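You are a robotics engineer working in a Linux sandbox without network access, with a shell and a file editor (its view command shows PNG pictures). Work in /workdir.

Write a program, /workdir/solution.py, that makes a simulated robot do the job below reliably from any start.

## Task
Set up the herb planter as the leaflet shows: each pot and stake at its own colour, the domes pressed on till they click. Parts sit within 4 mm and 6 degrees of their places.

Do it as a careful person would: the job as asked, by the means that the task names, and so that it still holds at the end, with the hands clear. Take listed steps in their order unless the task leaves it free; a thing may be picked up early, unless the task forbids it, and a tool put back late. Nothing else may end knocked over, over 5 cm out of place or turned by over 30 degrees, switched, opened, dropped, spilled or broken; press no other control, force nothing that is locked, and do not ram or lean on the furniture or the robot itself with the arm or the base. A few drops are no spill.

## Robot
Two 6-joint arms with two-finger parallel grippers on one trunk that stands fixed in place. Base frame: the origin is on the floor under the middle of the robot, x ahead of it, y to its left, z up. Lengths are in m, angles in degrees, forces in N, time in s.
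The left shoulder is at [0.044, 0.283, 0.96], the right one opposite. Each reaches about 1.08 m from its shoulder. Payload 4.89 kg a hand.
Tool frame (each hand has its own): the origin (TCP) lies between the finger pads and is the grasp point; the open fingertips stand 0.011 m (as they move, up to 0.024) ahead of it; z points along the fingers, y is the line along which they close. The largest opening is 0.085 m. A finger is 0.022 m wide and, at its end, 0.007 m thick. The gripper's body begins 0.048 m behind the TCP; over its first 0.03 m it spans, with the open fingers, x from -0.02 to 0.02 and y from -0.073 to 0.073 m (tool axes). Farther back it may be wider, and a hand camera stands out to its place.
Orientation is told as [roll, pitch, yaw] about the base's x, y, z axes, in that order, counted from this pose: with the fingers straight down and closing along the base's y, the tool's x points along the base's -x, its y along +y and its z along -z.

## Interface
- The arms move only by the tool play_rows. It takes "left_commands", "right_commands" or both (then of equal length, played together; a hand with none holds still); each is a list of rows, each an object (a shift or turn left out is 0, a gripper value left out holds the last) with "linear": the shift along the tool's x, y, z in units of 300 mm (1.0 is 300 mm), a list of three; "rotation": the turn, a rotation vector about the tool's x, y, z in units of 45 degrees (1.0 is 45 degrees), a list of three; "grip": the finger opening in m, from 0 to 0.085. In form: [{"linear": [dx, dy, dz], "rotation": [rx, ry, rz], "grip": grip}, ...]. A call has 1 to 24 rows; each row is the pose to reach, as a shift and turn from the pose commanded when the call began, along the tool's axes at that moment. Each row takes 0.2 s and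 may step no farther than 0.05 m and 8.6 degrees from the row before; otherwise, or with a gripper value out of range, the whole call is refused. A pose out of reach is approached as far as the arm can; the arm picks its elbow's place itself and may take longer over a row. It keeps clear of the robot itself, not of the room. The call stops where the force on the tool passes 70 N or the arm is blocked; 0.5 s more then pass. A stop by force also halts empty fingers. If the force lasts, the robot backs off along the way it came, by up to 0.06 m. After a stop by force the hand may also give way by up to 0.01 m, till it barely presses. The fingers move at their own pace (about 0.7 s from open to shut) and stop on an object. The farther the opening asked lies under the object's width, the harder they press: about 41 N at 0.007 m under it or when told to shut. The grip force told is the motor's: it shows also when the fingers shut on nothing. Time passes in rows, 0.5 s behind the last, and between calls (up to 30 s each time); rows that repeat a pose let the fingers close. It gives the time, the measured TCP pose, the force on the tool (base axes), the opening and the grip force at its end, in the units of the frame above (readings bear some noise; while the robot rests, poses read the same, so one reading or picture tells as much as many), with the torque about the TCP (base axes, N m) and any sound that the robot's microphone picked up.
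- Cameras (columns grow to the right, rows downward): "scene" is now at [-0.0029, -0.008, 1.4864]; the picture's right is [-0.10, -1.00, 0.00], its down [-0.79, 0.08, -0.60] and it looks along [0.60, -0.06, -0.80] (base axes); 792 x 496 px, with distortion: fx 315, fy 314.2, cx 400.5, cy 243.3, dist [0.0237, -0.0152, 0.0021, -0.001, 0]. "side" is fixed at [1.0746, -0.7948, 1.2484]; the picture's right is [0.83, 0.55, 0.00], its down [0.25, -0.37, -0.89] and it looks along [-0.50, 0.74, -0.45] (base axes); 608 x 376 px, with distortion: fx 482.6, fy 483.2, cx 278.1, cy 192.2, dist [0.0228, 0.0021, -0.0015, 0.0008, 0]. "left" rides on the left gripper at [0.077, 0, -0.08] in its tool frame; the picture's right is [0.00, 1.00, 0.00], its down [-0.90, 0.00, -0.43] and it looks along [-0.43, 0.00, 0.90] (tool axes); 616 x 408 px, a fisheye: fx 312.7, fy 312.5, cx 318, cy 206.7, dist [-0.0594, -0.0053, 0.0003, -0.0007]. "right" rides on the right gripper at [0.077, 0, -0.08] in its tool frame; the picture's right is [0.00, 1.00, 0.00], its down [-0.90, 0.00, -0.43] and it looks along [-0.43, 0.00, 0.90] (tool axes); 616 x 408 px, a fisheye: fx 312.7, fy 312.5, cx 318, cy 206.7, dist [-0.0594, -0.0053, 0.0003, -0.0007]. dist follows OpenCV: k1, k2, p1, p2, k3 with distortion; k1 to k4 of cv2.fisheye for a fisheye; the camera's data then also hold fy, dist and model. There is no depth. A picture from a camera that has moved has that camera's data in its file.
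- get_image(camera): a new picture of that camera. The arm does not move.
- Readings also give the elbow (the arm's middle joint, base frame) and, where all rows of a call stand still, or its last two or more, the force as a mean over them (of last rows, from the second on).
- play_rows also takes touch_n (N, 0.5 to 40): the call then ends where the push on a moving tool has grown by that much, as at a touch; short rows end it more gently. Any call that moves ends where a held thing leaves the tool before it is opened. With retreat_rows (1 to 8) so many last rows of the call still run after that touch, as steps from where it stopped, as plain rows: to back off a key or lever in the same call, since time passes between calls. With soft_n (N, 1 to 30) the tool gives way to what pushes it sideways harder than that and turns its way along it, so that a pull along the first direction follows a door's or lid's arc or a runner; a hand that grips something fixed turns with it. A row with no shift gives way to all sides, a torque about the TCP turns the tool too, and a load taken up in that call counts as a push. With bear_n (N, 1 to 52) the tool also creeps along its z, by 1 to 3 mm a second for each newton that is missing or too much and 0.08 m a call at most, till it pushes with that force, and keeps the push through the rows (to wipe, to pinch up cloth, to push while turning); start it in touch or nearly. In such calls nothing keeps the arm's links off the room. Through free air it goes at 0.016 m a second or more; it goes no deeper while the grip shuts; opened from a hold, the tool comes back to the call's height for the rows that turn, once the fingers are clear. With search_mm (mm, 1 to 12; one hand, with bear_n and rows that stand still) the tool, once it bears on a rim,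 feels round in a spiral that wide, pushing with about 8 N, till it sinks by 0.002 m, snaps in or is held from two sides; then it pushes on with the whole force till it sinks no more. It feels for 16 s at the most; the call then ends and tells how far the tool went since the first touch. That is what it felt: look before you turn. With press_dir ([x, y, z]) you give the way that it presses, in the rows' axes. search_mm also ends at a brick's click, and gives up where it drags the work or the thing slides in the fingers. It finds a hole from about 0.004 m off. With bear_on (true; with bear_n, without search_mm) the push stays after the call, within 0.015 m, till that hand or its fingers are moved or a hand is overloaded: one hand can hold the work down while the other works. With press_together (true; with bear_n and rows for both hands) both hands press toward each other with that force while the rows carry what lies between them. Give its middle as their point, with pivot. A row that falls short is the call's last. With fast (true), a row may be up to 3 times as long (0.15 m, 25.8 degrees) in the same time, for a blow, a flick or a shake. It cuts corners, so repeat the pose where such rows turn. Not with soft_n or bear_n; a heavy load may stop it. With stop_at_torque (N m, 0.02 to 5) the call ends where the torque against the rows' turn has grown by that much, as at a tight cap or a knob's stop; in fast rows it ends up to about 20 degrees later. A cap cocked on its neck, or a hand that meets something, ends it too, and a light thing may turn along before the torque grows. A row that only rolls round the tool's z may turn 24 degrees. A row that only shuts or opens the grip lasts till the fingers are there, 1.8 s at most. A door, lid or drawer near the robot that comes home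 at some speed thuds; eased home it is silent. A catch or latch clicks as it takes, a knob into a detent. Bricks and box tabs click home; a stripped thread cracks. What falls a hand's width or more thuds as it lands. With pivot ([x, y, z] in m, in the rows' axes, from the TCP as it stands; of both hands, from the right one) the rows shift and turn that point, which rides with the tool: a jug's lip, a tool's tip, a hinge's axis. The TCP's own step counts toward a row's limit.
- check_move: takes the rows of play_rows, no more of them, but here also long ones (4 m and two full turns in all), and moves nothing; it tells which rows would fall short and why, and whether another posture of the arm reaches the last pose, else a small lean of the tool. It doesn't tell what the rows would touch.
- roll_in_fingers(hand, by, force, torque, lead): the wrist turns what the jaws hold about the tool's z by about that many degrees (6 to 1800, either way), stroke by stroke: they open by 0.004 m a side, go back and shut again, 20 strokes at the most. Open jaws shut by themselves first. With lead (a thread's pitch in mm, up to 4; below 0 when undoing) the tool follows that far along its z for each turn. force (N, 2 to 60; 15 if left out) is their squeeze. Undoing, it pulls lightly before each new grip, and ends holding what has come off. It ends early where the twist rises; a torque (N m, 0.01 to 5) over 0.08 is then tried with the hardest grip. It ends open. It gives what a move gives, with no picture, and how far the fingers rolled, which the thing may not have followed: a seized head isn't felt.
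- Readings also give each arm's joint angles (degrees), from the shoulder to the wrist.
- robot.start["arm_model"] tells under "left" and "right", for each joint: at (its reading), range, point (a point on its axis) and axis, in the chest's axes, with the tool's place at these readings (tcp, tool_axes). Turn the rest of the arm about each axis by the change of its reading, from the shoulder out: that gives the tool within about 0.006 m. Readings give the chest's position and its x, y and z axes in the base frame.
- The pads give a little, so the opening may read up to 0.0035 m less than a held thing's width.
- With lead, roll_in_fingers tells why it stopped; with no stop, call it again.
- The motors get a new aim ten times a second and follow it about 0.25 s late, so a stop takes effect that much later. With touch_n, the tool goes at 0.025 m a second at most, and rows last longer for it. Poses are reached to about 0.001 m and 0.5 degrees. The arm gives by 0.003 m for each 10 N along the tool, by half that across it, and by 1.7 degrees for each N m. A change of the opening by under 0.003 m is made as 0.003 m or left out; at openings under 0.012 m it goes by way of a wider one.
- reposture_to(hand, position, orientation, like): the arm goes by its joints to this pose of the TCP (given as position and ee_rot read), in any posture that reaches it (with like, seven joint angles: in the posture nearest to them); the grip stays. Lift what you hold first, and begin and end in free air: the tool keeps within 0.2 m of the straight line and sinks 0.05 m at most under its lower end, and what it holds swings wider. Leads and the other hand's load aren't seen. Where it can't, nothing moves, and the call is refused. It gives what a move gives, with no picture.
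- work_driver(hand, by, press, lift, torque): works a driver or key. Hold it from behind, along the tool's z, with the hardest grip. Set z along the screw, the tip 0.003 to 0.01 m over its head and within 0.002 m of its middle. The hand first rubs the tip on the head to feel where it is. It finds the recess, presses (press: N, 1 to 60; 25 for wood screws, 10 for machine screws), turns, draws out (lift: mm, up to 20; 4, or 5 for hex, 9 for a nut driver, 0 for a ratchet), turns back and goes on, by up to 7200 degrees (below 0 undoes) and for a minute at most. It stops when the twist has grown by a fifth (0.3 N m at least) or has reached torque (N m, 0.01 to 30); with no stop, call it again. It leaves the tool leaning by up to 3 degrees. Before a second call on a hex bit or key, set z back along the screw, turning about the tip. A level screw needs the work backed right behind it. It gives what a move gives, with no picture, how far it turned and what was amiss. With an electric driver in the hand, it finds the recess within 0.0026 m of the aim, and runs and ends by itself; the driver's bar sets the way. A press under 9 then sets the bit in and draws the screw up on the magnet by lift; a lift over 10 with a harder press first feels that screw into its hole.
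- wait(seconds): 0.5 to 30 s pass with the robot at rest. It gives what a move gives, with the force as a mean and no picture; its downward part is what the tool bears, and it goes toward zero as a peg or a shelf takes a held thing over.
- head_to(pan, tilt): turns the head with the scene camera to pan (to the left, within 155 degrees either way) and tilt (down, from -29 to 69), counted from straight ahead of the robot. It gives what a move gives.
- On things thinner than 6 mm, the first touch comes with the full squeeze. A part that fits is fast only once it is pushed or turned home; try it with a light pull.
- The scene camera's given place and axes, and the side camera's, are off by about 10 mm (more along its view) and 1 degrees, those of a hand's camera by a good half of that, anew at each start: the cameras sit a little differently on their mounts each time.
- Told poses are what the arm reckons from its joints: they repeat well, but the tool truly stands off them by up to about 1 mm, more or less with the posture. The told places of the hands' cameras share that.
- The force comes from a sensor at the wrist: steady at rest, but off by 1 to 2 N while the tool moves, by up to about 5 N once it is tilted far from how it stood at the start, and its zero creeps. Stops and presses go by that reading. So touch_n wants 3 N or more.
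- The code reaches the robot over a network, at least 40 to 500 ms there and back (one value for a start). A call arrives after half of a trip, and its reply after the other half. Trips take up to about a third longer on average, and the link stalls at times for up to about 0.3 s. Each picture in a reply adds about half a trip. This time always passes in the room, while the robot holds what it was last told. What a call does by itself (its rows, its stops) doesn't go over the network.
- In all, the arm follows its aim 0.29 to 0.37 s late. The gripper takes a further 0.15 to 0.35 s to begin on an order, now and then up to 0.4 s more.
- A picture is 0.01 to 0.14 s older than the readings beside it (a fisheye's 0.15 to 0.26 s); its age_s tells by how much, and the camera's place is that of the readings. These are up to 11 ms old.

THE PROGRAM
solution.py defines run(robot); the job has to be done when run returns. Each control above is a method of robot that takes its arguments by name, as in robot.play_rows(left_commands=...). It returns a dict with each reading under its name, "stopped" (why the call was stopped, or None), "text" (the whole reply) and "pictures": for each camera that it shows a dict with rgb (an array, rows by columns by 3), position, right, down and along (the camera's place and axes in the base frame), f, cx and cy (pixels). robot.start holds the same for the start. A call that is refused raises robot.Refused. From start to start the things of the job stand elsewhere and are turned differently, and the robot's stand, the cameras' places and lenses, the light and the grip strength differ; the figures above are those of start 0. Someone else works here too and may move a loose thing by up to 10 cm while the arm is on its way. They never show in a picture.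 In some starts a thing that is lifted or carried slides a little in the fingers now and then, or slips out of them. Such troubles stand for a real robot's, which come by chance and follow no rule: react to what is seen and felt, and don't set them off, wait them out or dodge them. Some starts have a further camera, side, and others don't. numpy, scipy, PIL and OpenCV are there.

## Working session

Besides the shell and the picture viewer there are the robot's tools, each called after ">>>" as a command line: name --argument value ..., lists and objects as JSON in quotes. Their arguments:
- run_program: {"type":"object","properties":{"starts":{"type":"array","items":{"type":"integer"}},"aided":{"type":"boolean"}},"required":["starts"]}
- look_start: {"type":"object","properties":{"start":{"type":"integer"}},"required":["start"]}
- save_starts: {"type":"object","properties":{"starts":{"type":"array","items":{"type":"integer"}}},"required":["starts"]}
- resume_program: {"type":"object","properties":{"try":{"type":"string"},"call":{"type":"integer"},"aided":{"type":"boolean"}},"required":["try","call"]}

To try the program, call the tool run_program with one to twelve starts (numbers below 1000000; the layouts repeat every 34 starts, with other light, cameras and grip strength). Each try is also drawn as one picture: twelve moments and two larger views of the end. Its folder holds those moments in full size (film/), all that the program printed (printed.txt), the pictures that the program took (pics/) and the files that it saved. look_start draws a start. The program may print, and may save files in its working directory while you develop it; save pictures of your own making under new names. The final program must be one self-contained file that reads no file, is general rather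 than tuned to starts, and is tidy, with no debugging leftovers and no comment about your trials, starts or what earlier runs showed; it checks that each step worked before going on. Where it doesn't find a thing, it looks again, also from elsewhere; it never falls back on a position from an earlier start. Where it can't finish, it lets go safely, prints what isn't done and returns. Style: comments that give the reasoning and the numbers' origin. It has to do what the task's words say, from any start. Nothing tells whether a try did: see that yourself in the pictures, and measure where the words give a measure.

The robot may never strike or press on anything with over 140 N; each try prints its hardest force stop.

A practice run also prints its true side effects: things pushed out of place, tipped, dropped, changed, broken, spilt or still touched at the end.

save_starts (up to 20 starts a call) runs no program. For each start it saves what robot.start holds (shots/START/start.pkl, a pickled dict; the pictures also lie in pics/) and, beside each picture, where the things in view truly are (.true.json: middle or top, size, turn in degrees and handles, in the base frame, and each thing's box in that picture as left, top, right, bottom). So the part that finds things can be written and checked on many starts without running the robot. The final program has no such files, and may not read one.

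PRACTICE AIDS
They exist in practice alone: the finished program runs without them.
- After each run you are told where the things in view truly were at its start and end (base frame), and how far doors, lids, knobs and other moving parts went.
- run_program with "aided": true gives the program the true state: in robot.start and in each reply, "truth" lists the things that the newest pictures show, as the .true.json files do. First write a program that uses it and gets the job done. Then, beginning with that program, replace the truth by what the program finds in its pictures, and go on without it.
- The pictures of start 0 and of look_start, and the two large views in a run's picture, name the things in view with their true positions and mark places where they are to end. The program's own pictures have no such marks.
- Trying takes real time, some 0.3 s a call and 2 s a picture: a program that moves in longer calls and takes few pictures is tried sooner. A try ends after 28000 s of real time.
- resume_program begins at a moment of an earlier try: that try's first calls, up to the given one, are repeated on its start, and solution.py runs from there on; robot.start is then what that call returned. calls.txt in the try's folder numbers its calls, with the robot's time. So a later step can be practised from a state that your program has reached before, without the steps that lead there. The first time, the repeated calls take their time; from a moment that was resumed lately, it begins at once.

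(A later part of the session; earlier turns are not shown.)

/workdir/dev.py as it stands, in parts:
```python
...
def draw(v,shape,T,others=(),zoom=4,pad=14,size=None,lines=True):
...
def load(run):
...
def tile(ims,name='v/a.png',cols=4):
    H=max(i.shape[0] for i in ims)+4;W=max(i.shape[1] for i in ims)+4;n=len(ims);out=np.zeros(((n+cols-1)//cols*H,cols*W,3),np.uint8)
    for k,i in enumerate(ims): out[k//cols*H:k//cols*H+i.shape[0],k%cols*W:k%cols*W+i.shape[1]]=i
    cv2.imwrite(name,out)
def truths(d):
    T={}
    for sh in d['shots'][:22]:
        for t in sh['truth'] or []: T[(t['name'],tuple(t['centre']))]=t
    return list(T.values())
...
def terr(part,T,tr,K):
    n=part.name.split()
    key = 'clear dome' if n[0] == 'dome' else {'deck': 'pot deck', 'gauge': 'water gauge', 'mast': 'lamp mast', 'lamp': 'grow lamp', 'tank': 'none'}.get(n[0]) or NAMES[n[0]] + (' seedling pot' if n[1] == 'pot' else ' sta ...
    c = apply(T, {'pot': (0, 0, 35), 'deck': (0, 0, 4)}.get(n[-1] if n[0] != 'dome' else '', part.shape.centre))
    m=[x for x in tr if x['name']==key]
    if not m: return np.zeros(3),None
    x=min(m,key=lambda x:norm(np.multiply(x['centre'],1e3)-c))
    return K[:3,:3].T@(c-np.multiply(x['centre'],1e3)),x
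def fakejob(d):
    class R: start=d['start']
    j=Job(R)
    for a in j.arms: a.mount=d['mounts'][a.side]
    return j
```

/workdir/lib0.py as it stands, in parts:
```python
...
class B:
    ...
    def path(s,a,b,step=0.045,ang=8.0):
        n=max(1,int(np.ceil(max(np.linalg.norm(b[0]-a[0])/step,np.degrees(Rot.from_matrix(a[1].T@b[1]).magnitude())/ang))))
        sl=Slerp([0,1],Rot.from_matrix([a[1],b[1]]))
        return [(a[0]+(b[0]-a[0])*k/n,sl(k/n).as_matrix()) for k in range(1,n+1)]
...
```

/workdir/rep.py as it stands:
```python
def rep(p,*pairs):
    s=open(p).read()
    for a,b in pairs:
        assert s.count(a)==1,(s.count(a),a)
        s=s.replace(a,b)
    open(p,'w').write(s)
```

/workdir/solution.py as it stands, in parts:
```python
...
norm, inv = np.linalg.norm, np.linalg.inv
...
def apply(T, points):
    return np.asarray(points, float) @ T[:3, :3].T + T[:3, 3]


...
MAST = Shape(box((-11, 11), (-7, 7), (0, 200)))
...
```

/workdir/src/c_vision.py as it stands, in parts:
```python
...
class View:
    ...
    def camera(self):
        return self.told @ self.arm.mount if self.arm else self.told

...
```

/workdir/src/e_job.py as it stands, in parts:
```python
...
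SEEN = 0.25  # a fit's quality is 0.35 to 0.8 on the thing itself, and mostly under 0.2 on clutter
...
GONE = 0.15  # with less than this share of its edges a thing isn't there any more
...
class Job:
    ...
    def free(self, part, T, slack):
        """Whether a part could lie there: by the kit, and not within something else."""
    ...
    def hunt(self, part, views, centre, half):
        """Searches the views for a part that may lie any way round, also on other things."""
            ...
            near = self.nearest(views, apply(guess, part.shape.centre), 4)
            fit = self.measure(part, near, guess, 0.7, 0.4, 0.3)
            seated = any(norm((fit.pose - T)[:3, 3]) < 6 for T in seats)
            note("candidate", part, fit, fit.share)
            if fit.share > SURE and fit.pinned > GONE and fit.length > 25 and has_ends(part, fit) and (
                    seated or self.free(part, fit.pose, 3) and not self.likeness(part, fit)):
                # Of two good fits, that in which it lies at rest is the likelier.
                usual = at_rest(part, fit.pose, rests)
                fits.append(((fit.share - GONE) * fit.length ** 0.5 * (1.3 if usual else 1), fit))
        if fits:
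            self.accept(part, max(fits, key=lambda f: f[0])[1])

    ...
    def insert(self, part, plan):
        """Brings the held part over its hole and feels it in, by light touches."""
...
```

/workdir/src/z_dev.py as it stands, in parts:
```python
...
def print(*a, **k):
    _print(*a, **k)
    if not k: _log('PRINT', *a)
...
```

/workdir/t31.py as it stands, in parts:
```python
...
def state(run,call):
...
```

View /workdir/v/a.png

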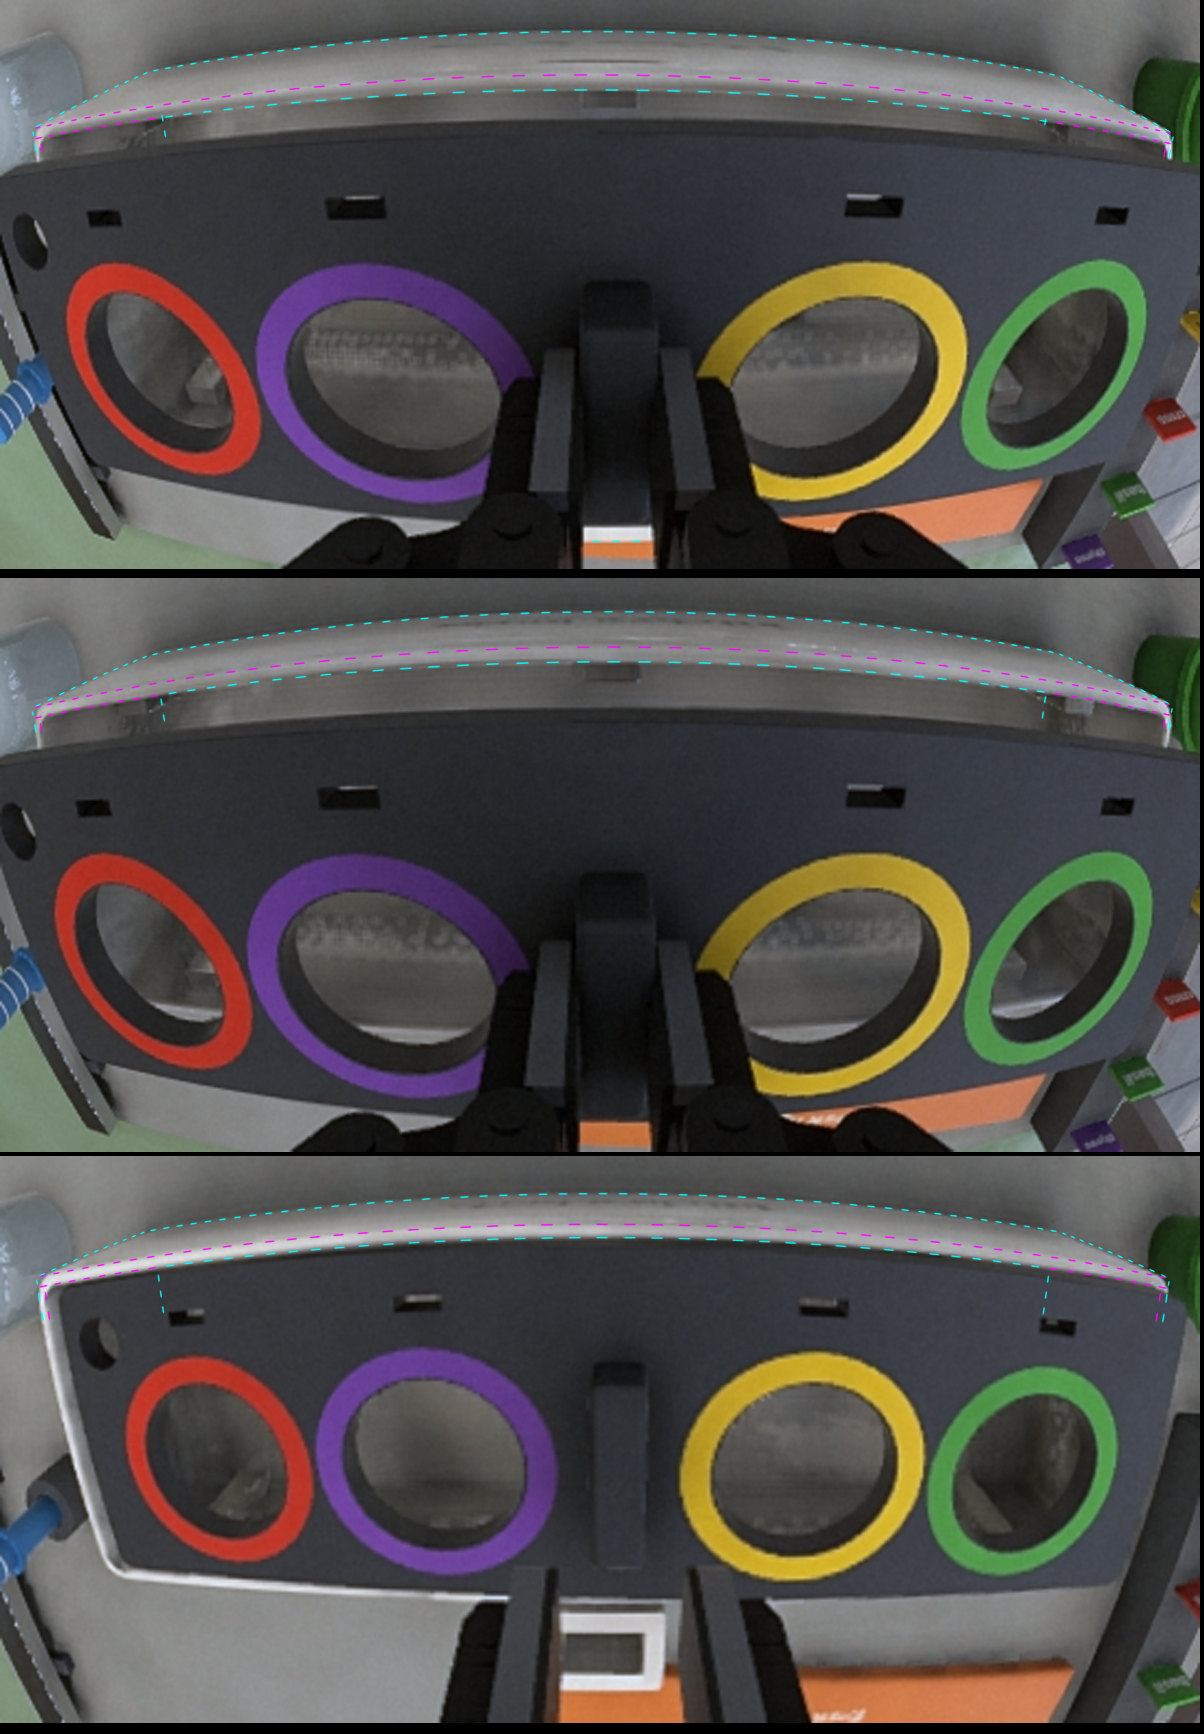

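```bash
cd /workdir; sleep 20; cat /tmp/o134.txt | tail -45; sed -n 108,270p runs/033_start131/calls.txt | cut -c1-220 | head -60
```

```text
candidate [195.  32. -30.] [ 0.82  0.11 -0.56] q0.25 p0.07 L43 [0.23] [123, 129] False
candidate [134. -45.  -4.] [ 0.73 -0.66 -0.16] q0.30 p0.04 L116 [0.29] [123, 129] False
candidate [315. 129. -64.] [-0.74 -0.67  0.03] q0.47 p0.05 L59 [0.44] [123, 129] True
candidate [ 88.   1. -48.] [-0.96  0.23  0.17] q0.13 p0.10 L114 [0.12] [123, 129, 115] False
candidate [227.  45. -29.] [-0.93 -0.15  0.34] q0.34 p0.08 L81 [0.33] [123, 129] False
candidate [138.  -7.  -5.] [-0.98  0.16 -0.12] q0.14 p0.03 L115 [0.14] [123, 129] False
candidate [174. -18.  -9.] [-0.92  0.36  0.16] q0.16 p0.07 L92 [0.15] [123, 129] False
candidate [116. -20.  13.] [-0.98  0.17  0.11] q0.17 p0.12 L140 [0.17] [123, 129] True
candidate [250.  64. -47.] [ 0.96 -0.24 -0.17] q0.43 p0.00 L8 [0.32] [123, 129] False
candidate [153. -41. -50.] [ 0.74 -0.67  0.07] q0.30 p0.02 L60 [0.29] [123, 129] False
candidate [160.   1. -50.] [ 0.96 -0.25 -0.09] q0.13 p0.05 L68 [0.12] [123, 129] False
candidate [105. -30. -51.] [-0.71  0.7   0.  ] q0.11 p0.00 L58 [0.1] [123, 129] True
candidate [140. -39. -50.] [ 0.71 -0.7  -0.02] q0.43 p0.03 L86 [0.41] [123, 129] False
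candidate [102. -39. -51.] [ 0.71 -0.7  -0.01] q0.37 p0.04 L81 [0.36] [123, 129] False
candidate [ 79.  11. -50.] [ 1.   -0.02 -0.06] q0.14 p0.06 L112 [0.13] [123, 129, 115] True
candidate [250.  56. -51.] [0.98 0.22 0.03] q0.22 p0.01 L47 [0.2] [123, 129] False
candidate [139. -30. -50.] [-0.79  0.61 -0.  ] q0.15 p0.01 L55 [0.15] [123, 129] False
candidate [120.  18. -50.] [-0.99  0.11  0.01] q0.13 p0.02 L87 [0.13] [123, 129] True
candidate [ 38.  33. -49.] [0.09 0.99 0.08] q0.16 p0.12 L90 [0.15] [123, 129, 115] False
candidate [104. -23. -50.] [ 0.89 -0.46  0.06] q0.13 p0.03 L83 [0.12] [123, 129] True
candidate [250.  50. -50.] [-0.97 -0.25 -0.  ] q0.22 p0.01 L49 [0.21] [123, 129] False
candidate [ 33. 106. -50.] [-0.86  0.48  0.19] q0.27 p0.08 L52 [0.25] [123, 129, 132] False
candidate [130.  49. -51.] [-0.73  0.69 -0.01] q0.18 p0.01 L46 [0.17] [123, 129] False
candidate [ 73.   8. -50.] [-0.99  0.05  0.1 ] q0.12 p0.07 L113 [0.12] [123, 129, 115] True
candidate [157.   3. -50.] [-0.97  0.21 -0.09] q0.11 p0.05 L69 [0.1] [123, 129] False
candidate [145. -34. -50.] [ 0.77 -0.63 -0.11] q0.22 p0.05 L61 [0.21] [123, 129] False
candidate [226.  19. -50.] [-0.99  0.15  0.03] q0.23 p0.08 L37 [0.21] [123, 129] True
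candidate [109. -37. -59.] [ 0.71 -0.7   0.01] q0.32 p0.04 L66 [0.3] [123, 129] True
candidate [106. -32. -59.] [-0.71  0.7  -0.01] q0.21 p0.01 L55 [0.2] [123, 129] True
candidate [137. -37. -60.] [-0.71  0.7   0.02] q0.31 p0.00 L52 [0.29] [123, 129] False
candidate [302. 109. -55.] [ 0.71  0.71 -0.  ] q0.59 p0.08 L59 [0.57] [123, 129] True
candidate [143. -37. -60.] [ 0.71 -0.7  -0.  ] q0.30 p0.00 L52 [0.28] [123, 129] False
candidate [ 40.  40. -58.] [-0.26 -0.96 -0.1 ] q0.13 p0.07 L75 [0.12] [123, 129, 115] False
candidate [301.  81. -54.] [-0.71 -0.7   0.01] q0.59 p0.04 L65 [0.56] [123, 129] True
candidate [ 78.  12. -58.] [ 0.99 -0.1  -0.11] q0.13 p0.06 L103 [0.12] [123, 129, 115] False
candidate [302. 126. -55.] [0.7  0.71 0.  ] q0.57 p0.08 L57 [0.54] [123, 129] True
candidate [ 53.  45. -56.] [0.33 0.94 0.09] q0.13 p0.10 L87 [0.13] [123, 129, 115] True
candidate [261.  52. -58.] [-0.98 -0.19  0.02] q0.24 p0.01 L43 [0.23] [123, 129] False
candidate [109. -38. -57.] [ 0.72 -0.68 -0.09] q0.45 p0.15 L88 [0.44] [123, 129] False
candidate [146. -54. -59.] [-0.83  0.55 -0.04] q0.11 p0.09 L111 [0.11] [123, 129, 115] False
candidate [236.  21. -59.] [-0.99  0.16 -0.01] q0.25 p0.11 L35 [0.23] [123, 129] True
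candidate [116.  10. -58.] [-0.98  0.21 -0.03] q0.09 p0.01 L92 [0.09] [123, 129] False
candidate [ 83.  17. -57.] [ 1.   -0.05 -0.02] q0.13 p0.05 L95 [0.12] [123, 129, 115] True
candidate [ 3. 62. 65.] [0.04 0.04 1.  ] q0.43 p0.00 L28 [0.39] [129] False
true [295.96  99.13 -49.64]
108 216.4 s play_rows
109 216.4 s get_image
110 218.2 s play_rows
111 219.6 s play_rows
112 220.5 s play_rows
113 221.6 s play_rows
114 223.2 s play_rows
115 224.1 s play_rows
116 225.2 s play_rows
117 226.6 s play_rows
118 228.3 s play_rows
119 228.4 s get_image
120 230.1 s play_rows
121 231.4 s play_rows
122 232.3 s play_rows
123 233.4 s play_rows
124 234.7 s play_rows
125 235.6 s play_rows
126 236.7 s play_rows
127 238.0 s play_rows
128 239.7 s play_rows
129 239.7 s get_image
130 241.1 s play_rows
131 242.6 s play_rows
132 243.5 s play_rows
133 244.6 s play_rows
134 246.1 s play_rows
135 246.9 s play_rows
136 248.1 s play_rows
137 249.4 s play_rows
138 251.3 s play_rows
139 251.3 s get_image
140 253.0 s play_rows
141 254.5 s play_rows
142 255.4 s play_rows
143 256.5 s play_rows
144 258.2 s play_rows
145 259.5 s play_rows
146 260.9 s play_rows
147 262.2 s play_rows
148 264.5 s play_rows
149 264.6 s get_image
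150 265.4 s check_move
151 270.9 s play_rows
152 273.0 s play_rows
153 273.1 s get_image
154 273.5 s check_move
155 278.4 s play_rows
156 278.5 s get_image
157 278.9 s check_move
158 284.5 s play_rows
159 285.8 s play_rows
160 285.8 s get_image
161 286.3 s check_move
162 290.4 s play_rows
163 290.5 s get_image
164 293.1 s check_move
165 295.3 s play_rows
166 295.4 s get_image
167 297.0 s play_rows
```

```bash
cd /workdir; grep -n "found\|real" /tmp/o134.txt; awk '/candidate/ {for(i=1;i<=NF;i++) if($i ~ /^p0\./){p=substr($i,2)+0; if(p>0.17) print}}' /tmp/o134.txt | head -20; cat t52.py; cat t54.py; ls runs | tr '\n' ' ' | cut -c1-3000
```

```text
76:found [295. 100. -51.] [-0.7  -0.71  0.  ] q0.56 p0.36 L197 [] [111, 107, 87, 90] True
candidate [ 69. 233. -49.] [-0.83  0.54  0.13] q0.39 p0.19 L110 [0.38] [107, 104, 111, 101] False
candidate [295. 100. -51.] [-0.7  -0.71  0.  ] q0.56 p0.36 L197 [0.55] [111, 107, 87, 90] True
candidate [ 81. 207. -48.] [-0.72  0.69  0.02] q0.49 p0.21 L139 [0.48] [107, 104, 111, 90] False
candidate [118. 208. -49.] [ 0.72 -0.7  -0.01] q0.52 p0.19 L174 [0.51] [107, 111, 104, 87] True
candidate [ 88. 212. -52.] [-0.76  0.64  0.07] q0.49 p0.18 L141 [0.48] [107, 104, 111, 90] False
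candidate [114. 225. -66.] [ 0.7  -0.72  0.02] q0.70 p0.20 L92 [0.67] [107, 111, 104, 87] False
candidate [295. 100. -51.] [ 0.7   0.71 -0.  ] q0.56 p0.36 L197 [0.55] [111, 107, 87, 90] True
# initial finds: for every candidate the measures, and whether it is true
from dev import *
import sys,re
from scipy.linalg import eigh
def weakest(f,spread):
    J,m,size,kind,index=f.dbg; k=kind>0; n=J[k,:3]/spread[:3]; n/=np.sqrt((n**2).sum(1).mean())
    return eigh((n.T*m[k])@n,(n.T*size[k])@n+1*np.eye(3))[0][0]
out=[]
runs=sorted(f[5:-8] for f in glob.glob('runs/0[23]*/dev.pkl') if int(f[5:8])>=23 and int(f[5:8]) not in (25,26,28))
for run in runs[int(sys.argv[1])::2]:
    d=load(run); j=fakejob(d); P={p.name:p for p in j.parts}
    first=[i for i,e in enumerate(d['events']) if e['what']=='plan'][0]
    sc=[float(re.search(r'score (\S+)',l)[1]) for l in open(f'runs/{run}/log.txt') if '] candidate' in l]
    C=[e for e in d['events'][:first] if e['what']=='candidate']; cache={}
    tr=truths(d)+[t for sh in d['shots'][:C[-1]['shot']+1] for t in sh['truth'] or []]
    for e,s in zip(C,sc):
        part=P[e['part']]
        if e['part']=='tank' or e['share']<.2 or -1 in e['views']: continue
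        vs=[cache.get(i) or cache.setdefault(i,d['v'][i]) for i in e['views']]
        for n,T in e['poses'].items(): P[n].pose=T
        j.kit=e['poses']['tank']; j.board=e['board']
        if not j.free(part,e['pose'],2.5): continue
        err,x=terr(part,e['pose'],tr,np.eye(4))
        sp=.15*np.array((6,6,4,part.tilt,part.tilt,3)); f=Fit(vs,part.shape,e['pose'],sp,pose(apply(e['pose'],part.shape.centre)),j.obstacles(part)+([(HOLDER,e['pose'])] if part.holder else []))
        if f.length<5: continue
        out.append(dict(run=run,part=e['part'],call=e['call'],err=norm(err) if x else 999,q=f.quality,sh=f.share,L=f.length,w=f.pinned,score=s,at=apply(inv(e['K'])@e['pose'],part.shape.centre).round()))
pickle.dump(out,open(f'/tmp/f{sys.argv[1]}.pkl','wb'))
# replay hunts after slips; keep every candidate with its measures and its error
from t31 import *
out=[]
def replay(run,call,idx):
    d,j,P,K,ev=state(run,call); part=P[ev['part']]; part.pose=None; part.placed=False
    first=[e for e in d['events'] if e['what']=='plan'][0]
    fo=[e for e in d['events'] if e['what']=='found' and e['part']!='tank'][0]
    j.before=d['v'][range(fo['shot']-7,fo['shot']+1)]; part.origin=first['poses'][part.name]
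    views=d['v'][idx]; tr=[t for i in idx for t in d['shots'][i]['truth'] or []]
    if not tr: return
    c=np.mean([v.camera[:3,3]+v.camera[:3,2]*(j.board-v.camera[2,3])/v.camera[2,2] for v in views],0)
    rests=[j.resting(part,turn(X,t)) for t in part.stands]
    def note(w,p,f=None,*a):
        if w=='candidate' and f.share>.2 and f.length>25:
            e,x=terr(p,f.pose,tr,K)
            out.append(dict(run=run,call=call,part=p.name,sh=f.share,p=f.pinned,q=f.quality,L=f.length,free=j.free(p,f.pose,3),like=f.share>SURE and j.likeness(p,f),usual=at_rest(p,f.pose,(p.rest,*rests)),err=norm(e) if x else 999,tilt=(angle(f.pose[:3,2],Z),x and x['tilt'])))
    Job.hunt.__globals__['note']=note
    j.hunt(part,views,c,220)
jobs=[]
for run in sorted(f[5:-8] for f in glob.glob('runs/0[23]*/dev.pkl') if int(f[5:8])>=20):
    d=pickle.load(open(f'runs/{run}/dev.pkl','rb')); E=d['events']; seen=0
    if not any(e['what']=='calibrated' for e in E): continue
    for i,e in enumerate(E[:-1]):
        if e['what']=='trouble' and e['poses'][e['part']] is None:
            s=[x for x in E[i:] if x['what']=='searching']
            if s and s[0]['shot']-e['shot']==4 and seen<2: seen+=1; jobs.append((run,e['call'],range(e['shot']+1,s[0]['shot']+1)))
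print(len(jobs))
for job in jobs[int(sys.argv[1])::2]:
    try: replay(*job)
    except Exception as x: print(job,'failed',repr(x))
    pickle.dump(out,open(f'/tmp/h{sys.argv[1]}.pkl','wb'))
003_start2 004_start2 005_start2 006_start2 007_start2 008_start2 009_start2 010_start2 011_start2 012_start2 013_start2 014_start2 015_start2 016_start0 016_start11 016_start13 016_start29 016_start31 016_start9 017_start0 017_start11 017_start13 017_start2 017_start29 017_start9 018_start0 018_start1 018_start10 018_start11 018_start13 018_start3 018_start4 018_start5 018_start6 018_start7 018_start8 018_start9 019_start0 019_start1 019_start10 019_start11 019_start2 019_start29 019_start31 019_start5 019_start6 019_start7 019_start8 019_start9 020_start0 021_start0 022_start0 023_start0 023_start11 023_start12 023_start13 023_start14 023_start15 023_start16 023_start28 023_start29 023_start5 023_start6 023_start9 024_start17 024_start18 024_start19 024_start20 024_start21 024_start22 024_start23 024_start24 024_start25 024_start26 024_start27 024_start9 025_start21 026_start21 027_start1 027_start10 027_start2 027_start21 027_start3 027_start30 027_start31 027_start32 027_start33 027_start4 027_start7 027_start8 028_start21 029_start100 029_start101 029_start102 029_start103 029_start104 029_start105 029_start106 029_start107 029_start108 029_start109 029_start110 029_start111 030_start107 030_start112 030_start113 030_start114 030_start115 030_start116 030_start117 030_start118 030_start119 030_start120 030_start121 030_start122 031_start106 031_start107 031_start111 031_start114 031_start115 031_start116 031_start15 031_start17 031_start21 031_start27 031_start5 031_start9 032_start21 033_start123 033_start124 033_start125 033_start126 033_start127 033_start128 033_start129 033_start130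 033_start131 033_start132 033_start133 033_start134 
```

```bash
cd /workdir; diff old/src_033/e_job.py src/e_job.py; cmp solution.py old/solution_033.py && echo same; cat > t64.py <<'EOF'
# mast on stored surveys: what find gives, and what a forced hunt gives
from dev import *
import sys
runs=sorted(f[5:-8] for f in glob.glob('runs/0[23]*/dev.pkl') if int(f[5:8])>=23 and int(f[5:8]) not in (25,26,28,32))
for run in runs[int(sys.argv[1])::2]:
    d=load(run); j=fakejob(d); P={p.name:p for p in j.parts}
    try:
        first=[e for e in d['events'] if e['what']=='plan'][0]
        fo=[e for e in d['events'] if e['what']=='found' and e['part']!='tank'][0]
    except IndexError: continue
    views=j.before=d['v'][range(fo['shot']-7,fo['shot']+1)]
    tr=truths(d)+[t for sh in d['shots'][:fo['shot']+1] for t in sh['truth'] or []]
    for n,T in first['poses'].items(): P[n].pose=T
    j.kit=first['poses']['tank']; j.board=first['board']; j.holders=[p.pose for p in j.parts if p.holder and p.pose is not None]
    mast=P['mast']; was=mast.pose; res=[]
    for how in (j.find,j.hunt):
        C=[]
        def note(w,p,f=None,*a):
            if w=='candidate' and j.free(p,f.pose,3) and f.length>25: C.append(f)
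            if w=='found': C.insert(0,f)
        Job.hunt.__globals__['note']=note
        mast.pose=None; t=time.time(); how(mast,views,j.tank.centre,540); t=time.time()-t
        def err(T):
            e,x=terr(mast,T,tr,np.eye(4))
            return norm(e) if x else norm(apply(T,MAST.centre)-apply(was,MAST.centre))
        false=[f for f in C if err(f.pose)>25 and f.share>SEEN]
        res.append(('none' if mast.pose is None else f'err {err(mast.pose):5.1f} sh{C[0].share:.2f} p{C[0].pinned:.2f}')+f' rival p{max([f.pinned for f in false]+[0]):.2f} {t:.0f}s')
    print(run,' | '.join(res),flush=True)
EOF
export OMP_NUM_THREADS=1; (python t64.py 0 > /tmp/m0.txt 2>&1 &); (python t64.py 1 > /tmp/m1.txt 2>&1 &); sleep 560; cat /tmp/m0.txt /tmp/m1.txt
```

```text
14a15,19
> def has_ends(part, fit):
>     """The mast is a plain grey bar, like any stripe on the table, unless its ends show too."""
>     return part.shape is not MAST or fit.pinned > SEEN
> 
> 
256c261
<             if min(fit.quality, fit.share) > SEEN and self.free(part, fit.pose, 2.5):
---
>             if min(fit.quality, fit.share) > SEEN and has_ends(part, fit) and self.free(part, fit.pose, 2.5):
267c272,273
<         ground, rests = self.board - BOARD, [self.resting(part, turn(X, tilt)) for tilt in part.stands]
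---
>         ground, rests = self.board - BOARD, [raised(part.rest, self.board)]
>         rests += [self.resting(part, turn(X, tilt)) for tilt in part.stands if tilt]
284c290
<             if fit.share > SURE and fit.pinned > GONE and fit.length > 25 and (
---
>             if fit.share > SURE and fit.pinned > GONE and fit.length > 25 and has_ends(part, fit) and (
287c293
<                 usual = at_rest(part, fit.pose, (part.rest, *rests))
---
>                 usual = at_rest(part, fit.pose, rests)
712,713c718,723
<                 self.look_round(part.centre if part.pose is not None else
<                                 part.last if part.last is not None else self.kit[:3, 3])
---
>                 if part.pose is not None:
>                     self.look_round(part.centre)
>                 elif part.last is not None and (part.origin is not None or part.tries < 3):
>                     self.look_round(part.last)
>                 else:  # never yet in the fingers, it may have been mistaken from the first
>                     self.take_stock(self.survey(), self.kit[:3, 3], 540)
same
023_start0 err   1.2 sh0.58 p0.44 rival p0.06 6s | err   1.0 sh0.60 p0.44 rival p0.19 44s
023_start12 err   1.7 sh0.54 p0.43 rival p0.04 5s | err   1.5 sh0.57 p0.45 rival p0.25 40s
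023_start14 err   1.5 sh0.57 p0.41 rival p0.13 5s | err   1.5 sh0.61 p0.41 rival p0.31 44s
023_start16 err   1.2 sh0.60 p0.43 rival p0.21 6s | err   1.0 sh0.62 p0.44 rival p0.10 46s
023_start29 err   0.6 sh0.63 p0.48 rival p0.16 6s | err   0.5 sh0.66 p0.48 rival p0.12 43s
023_start6 err   1.1 sh0.58 p0.42 rival p0.12 6s | err   1.5 sh0.60 p0.42 rival p0.16 43s
024_start17 err   0.9 sh0.64 p0.42 rival p0.16 5s | err   1.0 sh0.68 p0.45 rival p0.19 45s
024_start19 err   2.2 sh0.54 p0.42 rival p0.13 6s | err   1.7 sh0.59 p0.45 rival p0.19 44s
024_start21 err   0.2 sh0.57 p0.41 rival p0.09 5s | err   0.3 sh0.60 p0.42 rival p0.27 42s
024_start23 err   0.9 sh0.64 p0.47 rival p0.05 5s | err   0.8 sh0.68 p0.50 rival p0.15 40s
024_start25 err   1.4 sh0.60 p0.41 rival p0.10 6s | err   1.0 sh0.61 p0.46 rival p0.14 45s
023_start11 err   0.8 sh0.61 p0.38 rival p0.14 6s | err   0.7 sh0.63 p0.38 rival p0.15 42s
023_start13 err   1.2 sh0.71 p0.59 rival p0.00 5s | err   1.2 sh0.71 p0.59 rival p0.20 41s
023_start15 err   0.3 sh0.57 p0.47 rival p0.08 5s | err   0.5 sh0.59 p0.47 rival p0.24 44s
023_start28 err   2.3 sh0.56 p0.47 rival p0.12 5s | err   2.3 sh0.59 p0.50 rival p0.24 44s
023_start5 err   1.7 sh0.64 p0.49 rival p0.06 6s | err   2.4 sh0.62 p0.46 rival p0.23 51s
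023_start9 err   1.3 sh0.64 p0.39 rival p0.29 5s | err   1.6 sh0.55 p0.32 rival p0.30 44s
024_start18 err   0.5 sh0.64 p0.42 rival p0.13 6s | err   0.3 sh0.67 p0.44 rival p0.21 47s
024_start20 err   1.3 sh0.58 p0.43 rival p0.16 6s | err   1.4 sh0.60 p0.43 rival p0.19 41s
024_start22 err   0.7 sh0.65 p0.38 rival p0.00 5s | err   0.6 sh0.68 p0.42 rival p0.26 43s
024_start24 err   1.9 sh0.67 p0.44 rival p0.16 5s | err   1.4 sh0.68 p0.47 rival p0.23 42s
024_start26 err   1.3 sh0.61 p0.45 rival p0.16 5s | err   1.7 sh0.61 p0.46 rival p0.16 44s
```

```bash
cd /workdir; ls -la /tmp/h0.pkl /tmp/h1.pkl; python - <<'EOF'
import pickle
o=pickle.load(open('/tmp/h0.pkl','rb'))+pickle.load(open('/tmp/h1.pkl','rb'))
for k in sorted({(x['run'],x['call'],x['part']) for x in o}):
    c=[x for x in o if (x['run'],x['call'],x['part'])==k and x['free'] and x['sh']>.33]
    t=[x for x in c if x['err']<6]; f=[x for x in c if x['err']>15 and not x['like']]
    print(k,'true',max([(round(x['p'],2),round(x['sh'],2)) for x in t],default=None),'false',max([(round(x['p'],2),round(x['sh'],2)) for x in f],default=None))
EOF
sleep 500; cat /tmp/m0.txt /tmp/m1.txt | awk '{print}' | sort | tail -n +23
```

```text
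-rw-r--r-- 1 agent agent 30097 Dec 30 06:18 /tmp/h0.pkl
-rw-r--r-- 1 agent agent 45504 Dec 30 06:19 /tmp/h1.pkl
('023_start15', 111, 'green pot') true (np.float64(0.39), np.float64(0.52)) false None
('023_start15', 178, 'yellow pot') true (np.float64(0.45), np.float64(0.56)) false None
('023_start9', 134, 'yellow pot') true (np.float64(0.51), np.float64(0.62)) false (np.float64(0.43), np.float64(0.51))
('024_start17', 126, 'yellow pot') true (np.float64(0.67), np.float64(0.73)) false None
('024_start17', 164, 'purple pot') true (np.float64(0.57), np.float64(0.62)) false None
('024_start18', 228, 'dome for the red pot') true (np.float64(0.39), np.float64(0.46)) false None
('024_start21', 95, 'deck') true (np.float64(0.69), np.float64(0.72)) false (np.float64(0.6), np.float64(0.65))
('024_start21', 149, 'yellow pot') true (np.float64(0.46), np.float64(0.56)) false None
('024_start25', 105, 'green pot') true (np.float64(0.51), np.float64(0.6)) false None
('024_start26', 151, 'red pot') true (np.float64(0.61), np.float64(0.71)) false None
('024_start27', 290, 'purple stake') true (np.float64(0.42), np.float64(0.54)) false None
('024_start9', 132, 'yellow pot') true (np.float64(0.57), np.float64(0.67)) false None
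('027_start21', 229, 'dome for the red pot') true (np.float64(0.31), np.float64(0.36)) false None
('027_start21', 389, 'mast') true (np.float64(0.48), np.float64(0.57)) false (np.float64(0.12), np.float64(0.43))
('027_start30', 164, 'dome for the green pot') true (np.float64(0.38), np.float64(0.47)) false None
('027_start31', 228, 'dome for the red pot') true (np.float64(0.64), np.float64(0.67)) false None
('030_start114', 96, 'deck') true (np.float64(0.7), np.float64(0.72)) false (np.float64(0.67), np.float64(0.7))
('030_start114', 174, 'yellow pot') true (np.float64(0.6), np.float64(0.72)) false None
('030_start115', 201, 'dome for the green pot') true (np.float64(0.55), np.float64(0.66)) false None
('030_start116', 215, 'dome for the purple pot') true (np.float64(0.37), np.float64(0.43)) false None
('030_start117', 150, 'red pot') true (np.float64(0.59), np.float64(0.7)) false None
('031_start111', 241, 'dome for the red pot') true (np.float64(0.47), np.float64(0.55)) false None
('031_start15', 311, 'purple stake') true (np.float64(0.48), np.float64(0.6)) false (np.float64(0.27), np.float64(0.33))
('031_start15', 416, 'mast') true (np.float64(0.49), np.float64(0.61)) false (np.float64(0.1), np.float64(0.48))
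('031_start21', 160, 'red pot') true (np.float64(0.55), np.float64(0.68)) false None
('031_start21', 183, 'red pot') true (np.float64(0.64), np.float64(0.69)) false None
('031_start5', 96, 'deck') true (np.float64(0.68), np.float64(0.71)) false (np.float64(0.62), np.float64(0.65))
('031_start5', 234, 'dome for the purple pot') true (np.float64(0.36), np.float64(0.41)) false None
024_start27 err   1.8 sh0.48 p0.31 rival p0.08 6s | err   2.4 sh0.48 p0.30 rival p0.20 48s
024_start9 err   2.0 sh0.65 p0.42 rival p0.19 5s | err   4.2 sh0.66 p0.49 rival p0.23 48s
027_start1 err   1.4 sh0.62 p0.44 rival p0.12 6s | err   1.0 sh0.60 p0.44 rival p0.19 44s
027_start10 err   0.8 sh0.60 p0.44 rival p0.12 6s | err   0.8 sh0.63 p0.47 rival p0.14 46s
027_start2 err   0.4 sh0.48 p0.38 rival p0.09 7s | err   1.7 sh0.51 p0.36 rival p0.12 52s
027_start21 err   0.3 sh0.57 p0.39 rival p0.17 6s | err   0.5 sh0.58 p0.41 rival p0.26 48s
027_start3 err   0.6 sh0.55 p0.39 rival p0.13 6s | err   0.7 sh0.58 p0.40 rival p0.17 54s
027_start30 err   1.8 sh0.61 p0.43 rival p0.19 6s | err   1.3 sh0.63 p0.42 rival p0.20 53s
027_start31 err   1.4 sh0.66 p0.40 rival p0.15 6s | err   1.5 sh0.69 p0.45 rival p0.16 50s
027_start32 err   1.2 sh0.55 p0.32 rival p0.15 7s | err   1.5 sh0.52 p0.32 rival p0.24 48s
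027_start33 err   1.1 sh0.63 p0.48 rival p0.15 6s | err   1.1 sh0.65 p0.47 rival p0.18 53s
027_start4 err   0.6 sh0.61 p0.42 rival p0.09 6s | err   0.9 sh0.62 p0.43 rival p0.16 51s
027_start7 err   2.3 sh0.60 p0.39 rival p0.07 6s | err   1.9 sh0.64 p0.41 rival p0.26 45s
027_start8 err   2.0 sh0.55 p0.34 rival p0.09 8s | err   1.7 sh0.57 p0.37 rival p0.17 45s
030_start107 err   1.6 sh0.54 p0.35 rival p0.12 6s | err   1.8 sh0.57 p0.37 rival p0.18 47s
030_start112 err   1.5 sh0.57 p0.37 rival p0.21 6s | err   0.7 sh0.59 p0.37 rival p0.17 57s
030_start113 err   0.5 sh0.61 p0.35 rival p0.15 6s | err   0.5 sh0.63 p0.37 rival p0.08 53s
030_start114 err   2.4 sh0.61 p0.39 rival p0.15 6s | err   1.8 sh0.63 p0.43 rival p0.23 57s
```

```bash
cd /workdir; pgrep -fa t64.py; cat /tmp/m0.txt /tmp/m1.txt | sort | tail -n +41; python - <<'EOF'
import pickle,numpy as np
o=pickle.load(open('/tmp/h0.pkl','rb'))+pickle.load(open('/tmp/h1.pkl','rb'))
R={'share':lambda x:(x['sh']-.15)*x['L']**.5*(1.3 if x['usual'] else 1),'mean':lambda x:((x['sh']+x['p'])/2-.15)*x['L']**.5*(1.3 if x['usual'] else 1)}
for k in sorted({(x['run'],x['call'],x['part']) for x in o}):
    c=[x for x in o if (x['run'],x['call'],x['part'])==k and x['free'] and x['sh']>.33 and x['p']>.15 and not x['like']]
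    s=''
    for n,r in R.items():
        if c:
            b=max(c,key=r); f=[r(x) for x in c if x['err']>8]
            s+=f" | {n}: err {b['err']:.1f} tilt {np.round(b['tilt'][0])} vs {b['tilt'][1]} rival {max(f+[0])/r(b):.2f}"
    print(k,s)
EOF
```

```text
030_start115 err   2.1 sh0.74 p0.51 rival p0.12 6s | err   2.3 sh0.73 p0.50 rival p0.18 50s
030_start116 err   1.1 sh0.67 p0.49 rival p0.12 8s | err   1.3 sh0.69 p0.49 rival p0.23 58s
030_start117 err   1.3 sh0.62 p0.42 rival p0.09 10s | err   0.9 sh0.62 p0.43 rival p0.18 56s
030_start118 err   1.4 sh0.60 p0.39 rival p0.17 7s | err   0.8 sh0.60 p0.44 rival p0.23 55s
030_start119 err   1.0 sh0.59 p0.35 rival p0.15 10s | err   0.8 sh0.63 p0.35 rival p0.17 46s
030_start120 err   1.4 sh0.62 p0.41 rival p0.05 6s | err   1.1 sh0.64 p0.45 rival p0.15 50s
030_start121 err   1.6 sh0.54 p0.43 rival p0.10 6s | err   1.0 sh0.58 p0.42 rival p0.18 54s
030_start122 err   1.0 sh0.53 p0.38 rival p0.10 6s | err   0.4 sh0.56 p0.40 rival p0.12 51s
031_start106 err   0.8 sh0.51 p0.35 rival p0.07 8s | err   1.3 sh0.54 p0.34 rival p0.18 45s
031_start107 err   2.2 sh0.57 p0.40 rival p0.07 6s | err   2.0 sh0.60 p0.41 rival p0.24 49s
031_start111 err   1.5 sh0.54 p0.43 rival p0.16 7s | err   2.5 sh0.57 p0.49 rival p0.22 51s
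031_start114 err   2.6 sh0.64 p0.43 rival p0.17 6s | err   2.2 sh0.55 p0.44 rival p0.28 49s
031_start115 err   2.6 sh0.69 p0.53 rival p0.23 5s | err   2.6 sh0.69 p0.54 rival p0.17 50s
031_start116 err   1.4 sh0.67 p0.50 rival p0.12 6s | err   1.1 sh0.68 p0.49 rival p0.18 52s
031_start15 err   0.7 sh0.57 p0.40 rival p0.09 8s | err   0.2 sh0.60 p0.40 rival p0.19 44s
031_start17 err   0.7 sh0.67 p0.44 rival p0.16 6s | err   0.8 sh0.69 p0.45 rival p0.18 49s
031_start21 err   0.2 sh0.57 p0.44 rival p0.05 6s | err   0.4 sh0.58 p0.46 rival p0.26 49s
031_start27 err   1.4 sh0.50 p0.33 rival p0.08 7s | err   1.7 sh0.51 p0.34 rival p0.18 48s
031_start5 err   2.5 sh0.60 p0.45 rival p0.18 6s | err   2.8 sh0.63 p0.43 rival p0.21 48s
031_start9 err   1.1 sh0.62 p0.40 rival p0.21 7s | err   1.9 sh0.54 p0.36 rival p0.19 47s
('023_start15', 111, 'green pot')  | share: err 0.6 tilt 45.0 vs 45 rival 0.00 | mean: err 0.6 tilt 45.0 vs 45 rival 0.00
('023_start15', 178, 'yellow pot')  | share: err 0.5 tilt 76.0 vs 76 rival 0.00 | mean: err 0.5 tilt 76.0 vs 76 rival 0.00
('023_start9', 134, 'yellow pot')  | share: err 153.7 tilt 75.0 vs 0 rival 1.00 | mean: err 153.7 tilt 75.0 vs 0 rival 1.00
('024_start17', 126, 'yellow pot')  | share: err 0.2 tilt 0.0 vs 0 rival 0.00 | mean: err 0.2 tilt 0.0 vs 0 rival 0.00
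('024_start17', 164, 'purple pot')  | share: err 0.5 tilt 0.0 vs 0 rival 0.00 | mean: err 0.5 tilt 0.0 vs 0 rival 0.00
('024_start18', 228, 'dome for the red pot')  | share: err 0.7 tilt 0.0 vs 0 rival 0.00 | mean: err 0.7 tilt 0.0 vs 0 rival 0.00
('024_start21', 95, 'deck')  | share: err 0.5 tilt 0.0 vs 0 rival 0.38 | mean: err 0.5 tilt 0.0 vs 0 rival 0.37
('024_start21', 149, 'yellow pot')  | share: err 0.3 tilt 76.0 vs 76 rival 0.00 | mean: err 0.3 tilt 76.0 vs 76 rival 0.00
('024_start25', 105, 'green pot')  | share: err 0.1 tilt 0.0 vs 0 rival 0.00 | mean: err 0.1 tilt 0.0 vs 0 rival 0.00
('024_start26', 151, 'red pot')  | share: err 1.2 tilt 0.0 vs 0 rival 0.00 | mean: err 1.2 tilt 0.0 vs 0 rival 0.00
('024_start27', 290, 'purple stake')  | share: err 0.7 tilt 0.0 vs 0 rival 0.00 | mean: err 0.7 tilt 0.0 vs 0 rival 0.00
('024_start9', 132, 'yellow pot')  | share: err 2.1 tilt 0.0 vs 0 rival 0.00 | mean: err 2.1 tilt 0.0 vs 0 rival 0.00
('027_start21', 229, 'dome for the red pot')  | share: err 0.9 tilt 1.0 vs 0 rival 0.00 | mean: err 0.9 tilt 1.0 vs 0 rival 0.00
('027_start21', 389, 'mast')  | share: err 1.1 tilt 90.0 vs 90 rival 0.00 | mean: err 1.1 tilt 90.0 vs 90 rival 0.00
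('027_start30', 164, 'dome for the green pot')  | share: err 0.2 tilt 0.0 vs 0 rival 0.00 | mean: err 0.2 tilt 0.0 vs 0 rival 0.00
('027_start31', 228, 'dome for the red pot')  | share: err 12.0 tilt 95.0 vs 180 rival 1.00 | mean: err 12.0 tilt 95.0 vs 180 rival 1.00
('030_start114', 96, 'deck')  | share: err 1.7 tilt 0.0 vs 0 rival 0.41 | mean: err 1.7 tilt 0.0 vs 0 rival 0.41
('030_start114', 174, 'yellow pot')  | share: err 1.8 tilt 0.0 vs 0 rival 0.00 | mean: err 1.8 tilt 0.0 vs 0 rival 0.00
('030_start115', 201, 'dome for the green pot')  | share: err 1.7 tilt 179.0 vs 180 rival 0.89 | mean: err 1.7 tilt 179.0 vs 180 rival 0.86
('030_start116', 215, 'dome for the purple pot')  | share: err 0.8 tilt 0.0 vs 0 rival 0.00 | mean: err 0.8 tilt 0.0 vs 0 rival 0.00
('030_start117', 150, 'red pot')  | share: err 0.7 tilt 0.0 vs 0 rival 0.00 | mean: err 0.7 tilt 0.0 vs 0 rival 0.00
('031_start111', 241, 'dome for the red pot')  | share: err 1.2 tilt 0.0 vs 0 rival 0.00 | mean: err 1.2 tilt 0.0 vs 0 rival 0.00
('031_start15', 311, 'purple stake')  | share: err 1.3 tilt 0.0 vs 0 rival 0.38 | mean: err 1.3 tilt 0.0 vs 0 rival 0.36
('031_start15', 416, 'mast')  | share: err 0.5 tilt 90.0 vs 90 rival 0.00 | mean: err 0.5 tilt 90.0 vs 90 rival 0.00
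('031_start21', 160, 'red pot')  | share: err 0.5 tilt 0.0 vs 0 rival 0.00 | mean: err 0.5 tilt 0.0 vs 0 rival 0.00
('031_start21', 183, 'red pot')  | share: err 1.1 tilt 127.0 vs 127 rival 0.00 | mean: err 1.1 tilt 127.0 vs 127 rival 0.00
('031_start5', 96, 'deck')  | share: err 2.2 tilt 0.0 vs 0 rival 0.39 | mean: err 2.2 tilt 0.0 vs 0 rival 0.38
('031_start5', 234, 'dome for the purple pot')  | share: err 1.3 tilt 0.0 vs 0 rival 0.00 | mean: err 1.3 tilt 0.0 vs 0 rival 0.00
```

```bash
cd /workdir; cat > /tmp/e2.py <<'EOF'
import sys; sys.path.insert(0,'/workdir')
from rep import rep
rep('src/e_job.py',
('''    """The mast is a plain grey bar, like any stripe on the table, unless its ends show too."""
    return part.shape is not MAST or fit.pinned > SEEN
''','''    """The mast is a plain grey bar, like any stripe on the table, unless its ends show too.
    As they may be faint, less is asked at each new try."""
    return part.shape is not MAST or fit.pinned > SEEN - 0.02 * part.tries
'''),
('''                fits.append(((fit.share - GONE) * fit.length ** 0.5 * (1.3 if usual else 1), fit))
''','''                proof = ((fit.share + fit.pinned) / 2 - GONE) * fit.length ** 0.5
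                fits.append((proof * (1.3 if usual else 1), fit))
'''))
EOF
python /tmp/e2.py; sed -n 1,30p t31.py | cut -c1-250; cat > t65.py <<'EOF'
from t31 import *
import sys
ims=[]
for run,call in (('023_start9',134),('027_start31',228)):
    d,j,P,K,ev=state(run,call); part=P[ev['part']]; part.pose=None; part.placed=False
    E=d['events']; i=[k for k,e in enumerate(E) if e is ev or (e['what']=='trouble' and e['call']==call)][0]
    s=[x for x in E[i:] if x['what']=='searching'][0]; idx=range(E[i]['shot']+1,s['shot']+1)
    first=[e for e in E if e['what']=='plan'][0]; fo=[e for e in E if e['what']=='found' and e['part']!='tank'][0]
    j.before=d['v'][range(fo['shot']-7,fo['shot']+1)]; part.origin=first['poses'][part.name]
    views=d['v'][idx]; tr=[t for i in idx for t in d['shots'][i]['truth'] or []]
    c=np.mean([v.camera[:3,3]+v.camera[:3,2]*(j.board-v.camera[2,3])/v.camera[2,2] for v in views],0)
    j.hunt(part,views,c,220); e,x=terr(part,part.pose,tr,K); print(run,e,x,part.centre,part.origin[:3,3])
    ims+=[draw(v,part.shape,part.pose,size=360,pad=30) for v in views]
tile(ims)
EOF
OMP_NUM_THREADS=1 python t65.py
```

```text
# state at an event; which grasps have room where the part lies
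from dev import *
import sys
def state(run,call):
    d=load(run); j=fakejob(d); P={p.name:p for p in j.parts}
    first=[e for e in d['events'] if e['what']=='plan'][0]; ev=[e for e in d['events'] if e['call']<=call][-1]
    j.board=ev['board']; j.kit=first['poses']['tank']; K=ev['K']
    j.holders=[first['poses'][p.name] for p in j.parts if p.holder]
    j.spots=[apply(first['poses'][p.name],p.shape.centre)[:2] for p in j.parts if 0 in p.stands and first['poses'][p.name] is not None and abs(first['poses'][p.name][2,3]-j.board)<3]
    for n,T in ev['poses'].items(): P[n].pose=T
    for p in j.parts: p.placed=p is j.tank or p.sits()
    Arm.can=lambda *a:True; Job.park=lambda *a:None
    return d,j,P,K,ev
if __name__=='__main__':
    d,j,P,K,ev=state(sys.argv[1],int(sys.argv[2])); part=P[ev['part']]; print(part.name,show(part.pose,K))
    for g in part.grasps:
        for arm in j.arms:
            tools=np.array([part.pose@t@g.tool for t in part.twins]); lean=angle(tools[:,:3,2],-Z); tools=tools[lean<60]
            if len(tools): print(arm.side,g.tool[:3,3],g.width,'strain',arm.strain(tools),'room',[round(j.room(arm,T,g.width+16,part),1) for T in tools], 'goal',j.reach(arm,part,g,[part.goal],g.width+7)[0])
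023_start9 [146.98  43.5  -11.06] {'name': 'dill seedling pot', 'centre': [0.279, 0.213, 0.786], 'size': [0.052, 0.052, 0.07], 'yaw': 114.0, 'tilt': 0, 'foot_top_z': [0.751, 0.821]} [422.5  250.24 772.92] [368.52 180.97 752.07]
027_start31 [-0.67 -0.71 12.  ] {'name': 'clear dome', 'centre': [1.002, -0.305, 0.763], 'size': [0.051, 0.051, 0.047], 'yaw': 98.0, 'tilt': 180, 'foot_top_z': [0.74, 0.787]} [1001.02 -305.02  775.  ] [1063.03 -324.93  756.19]
```

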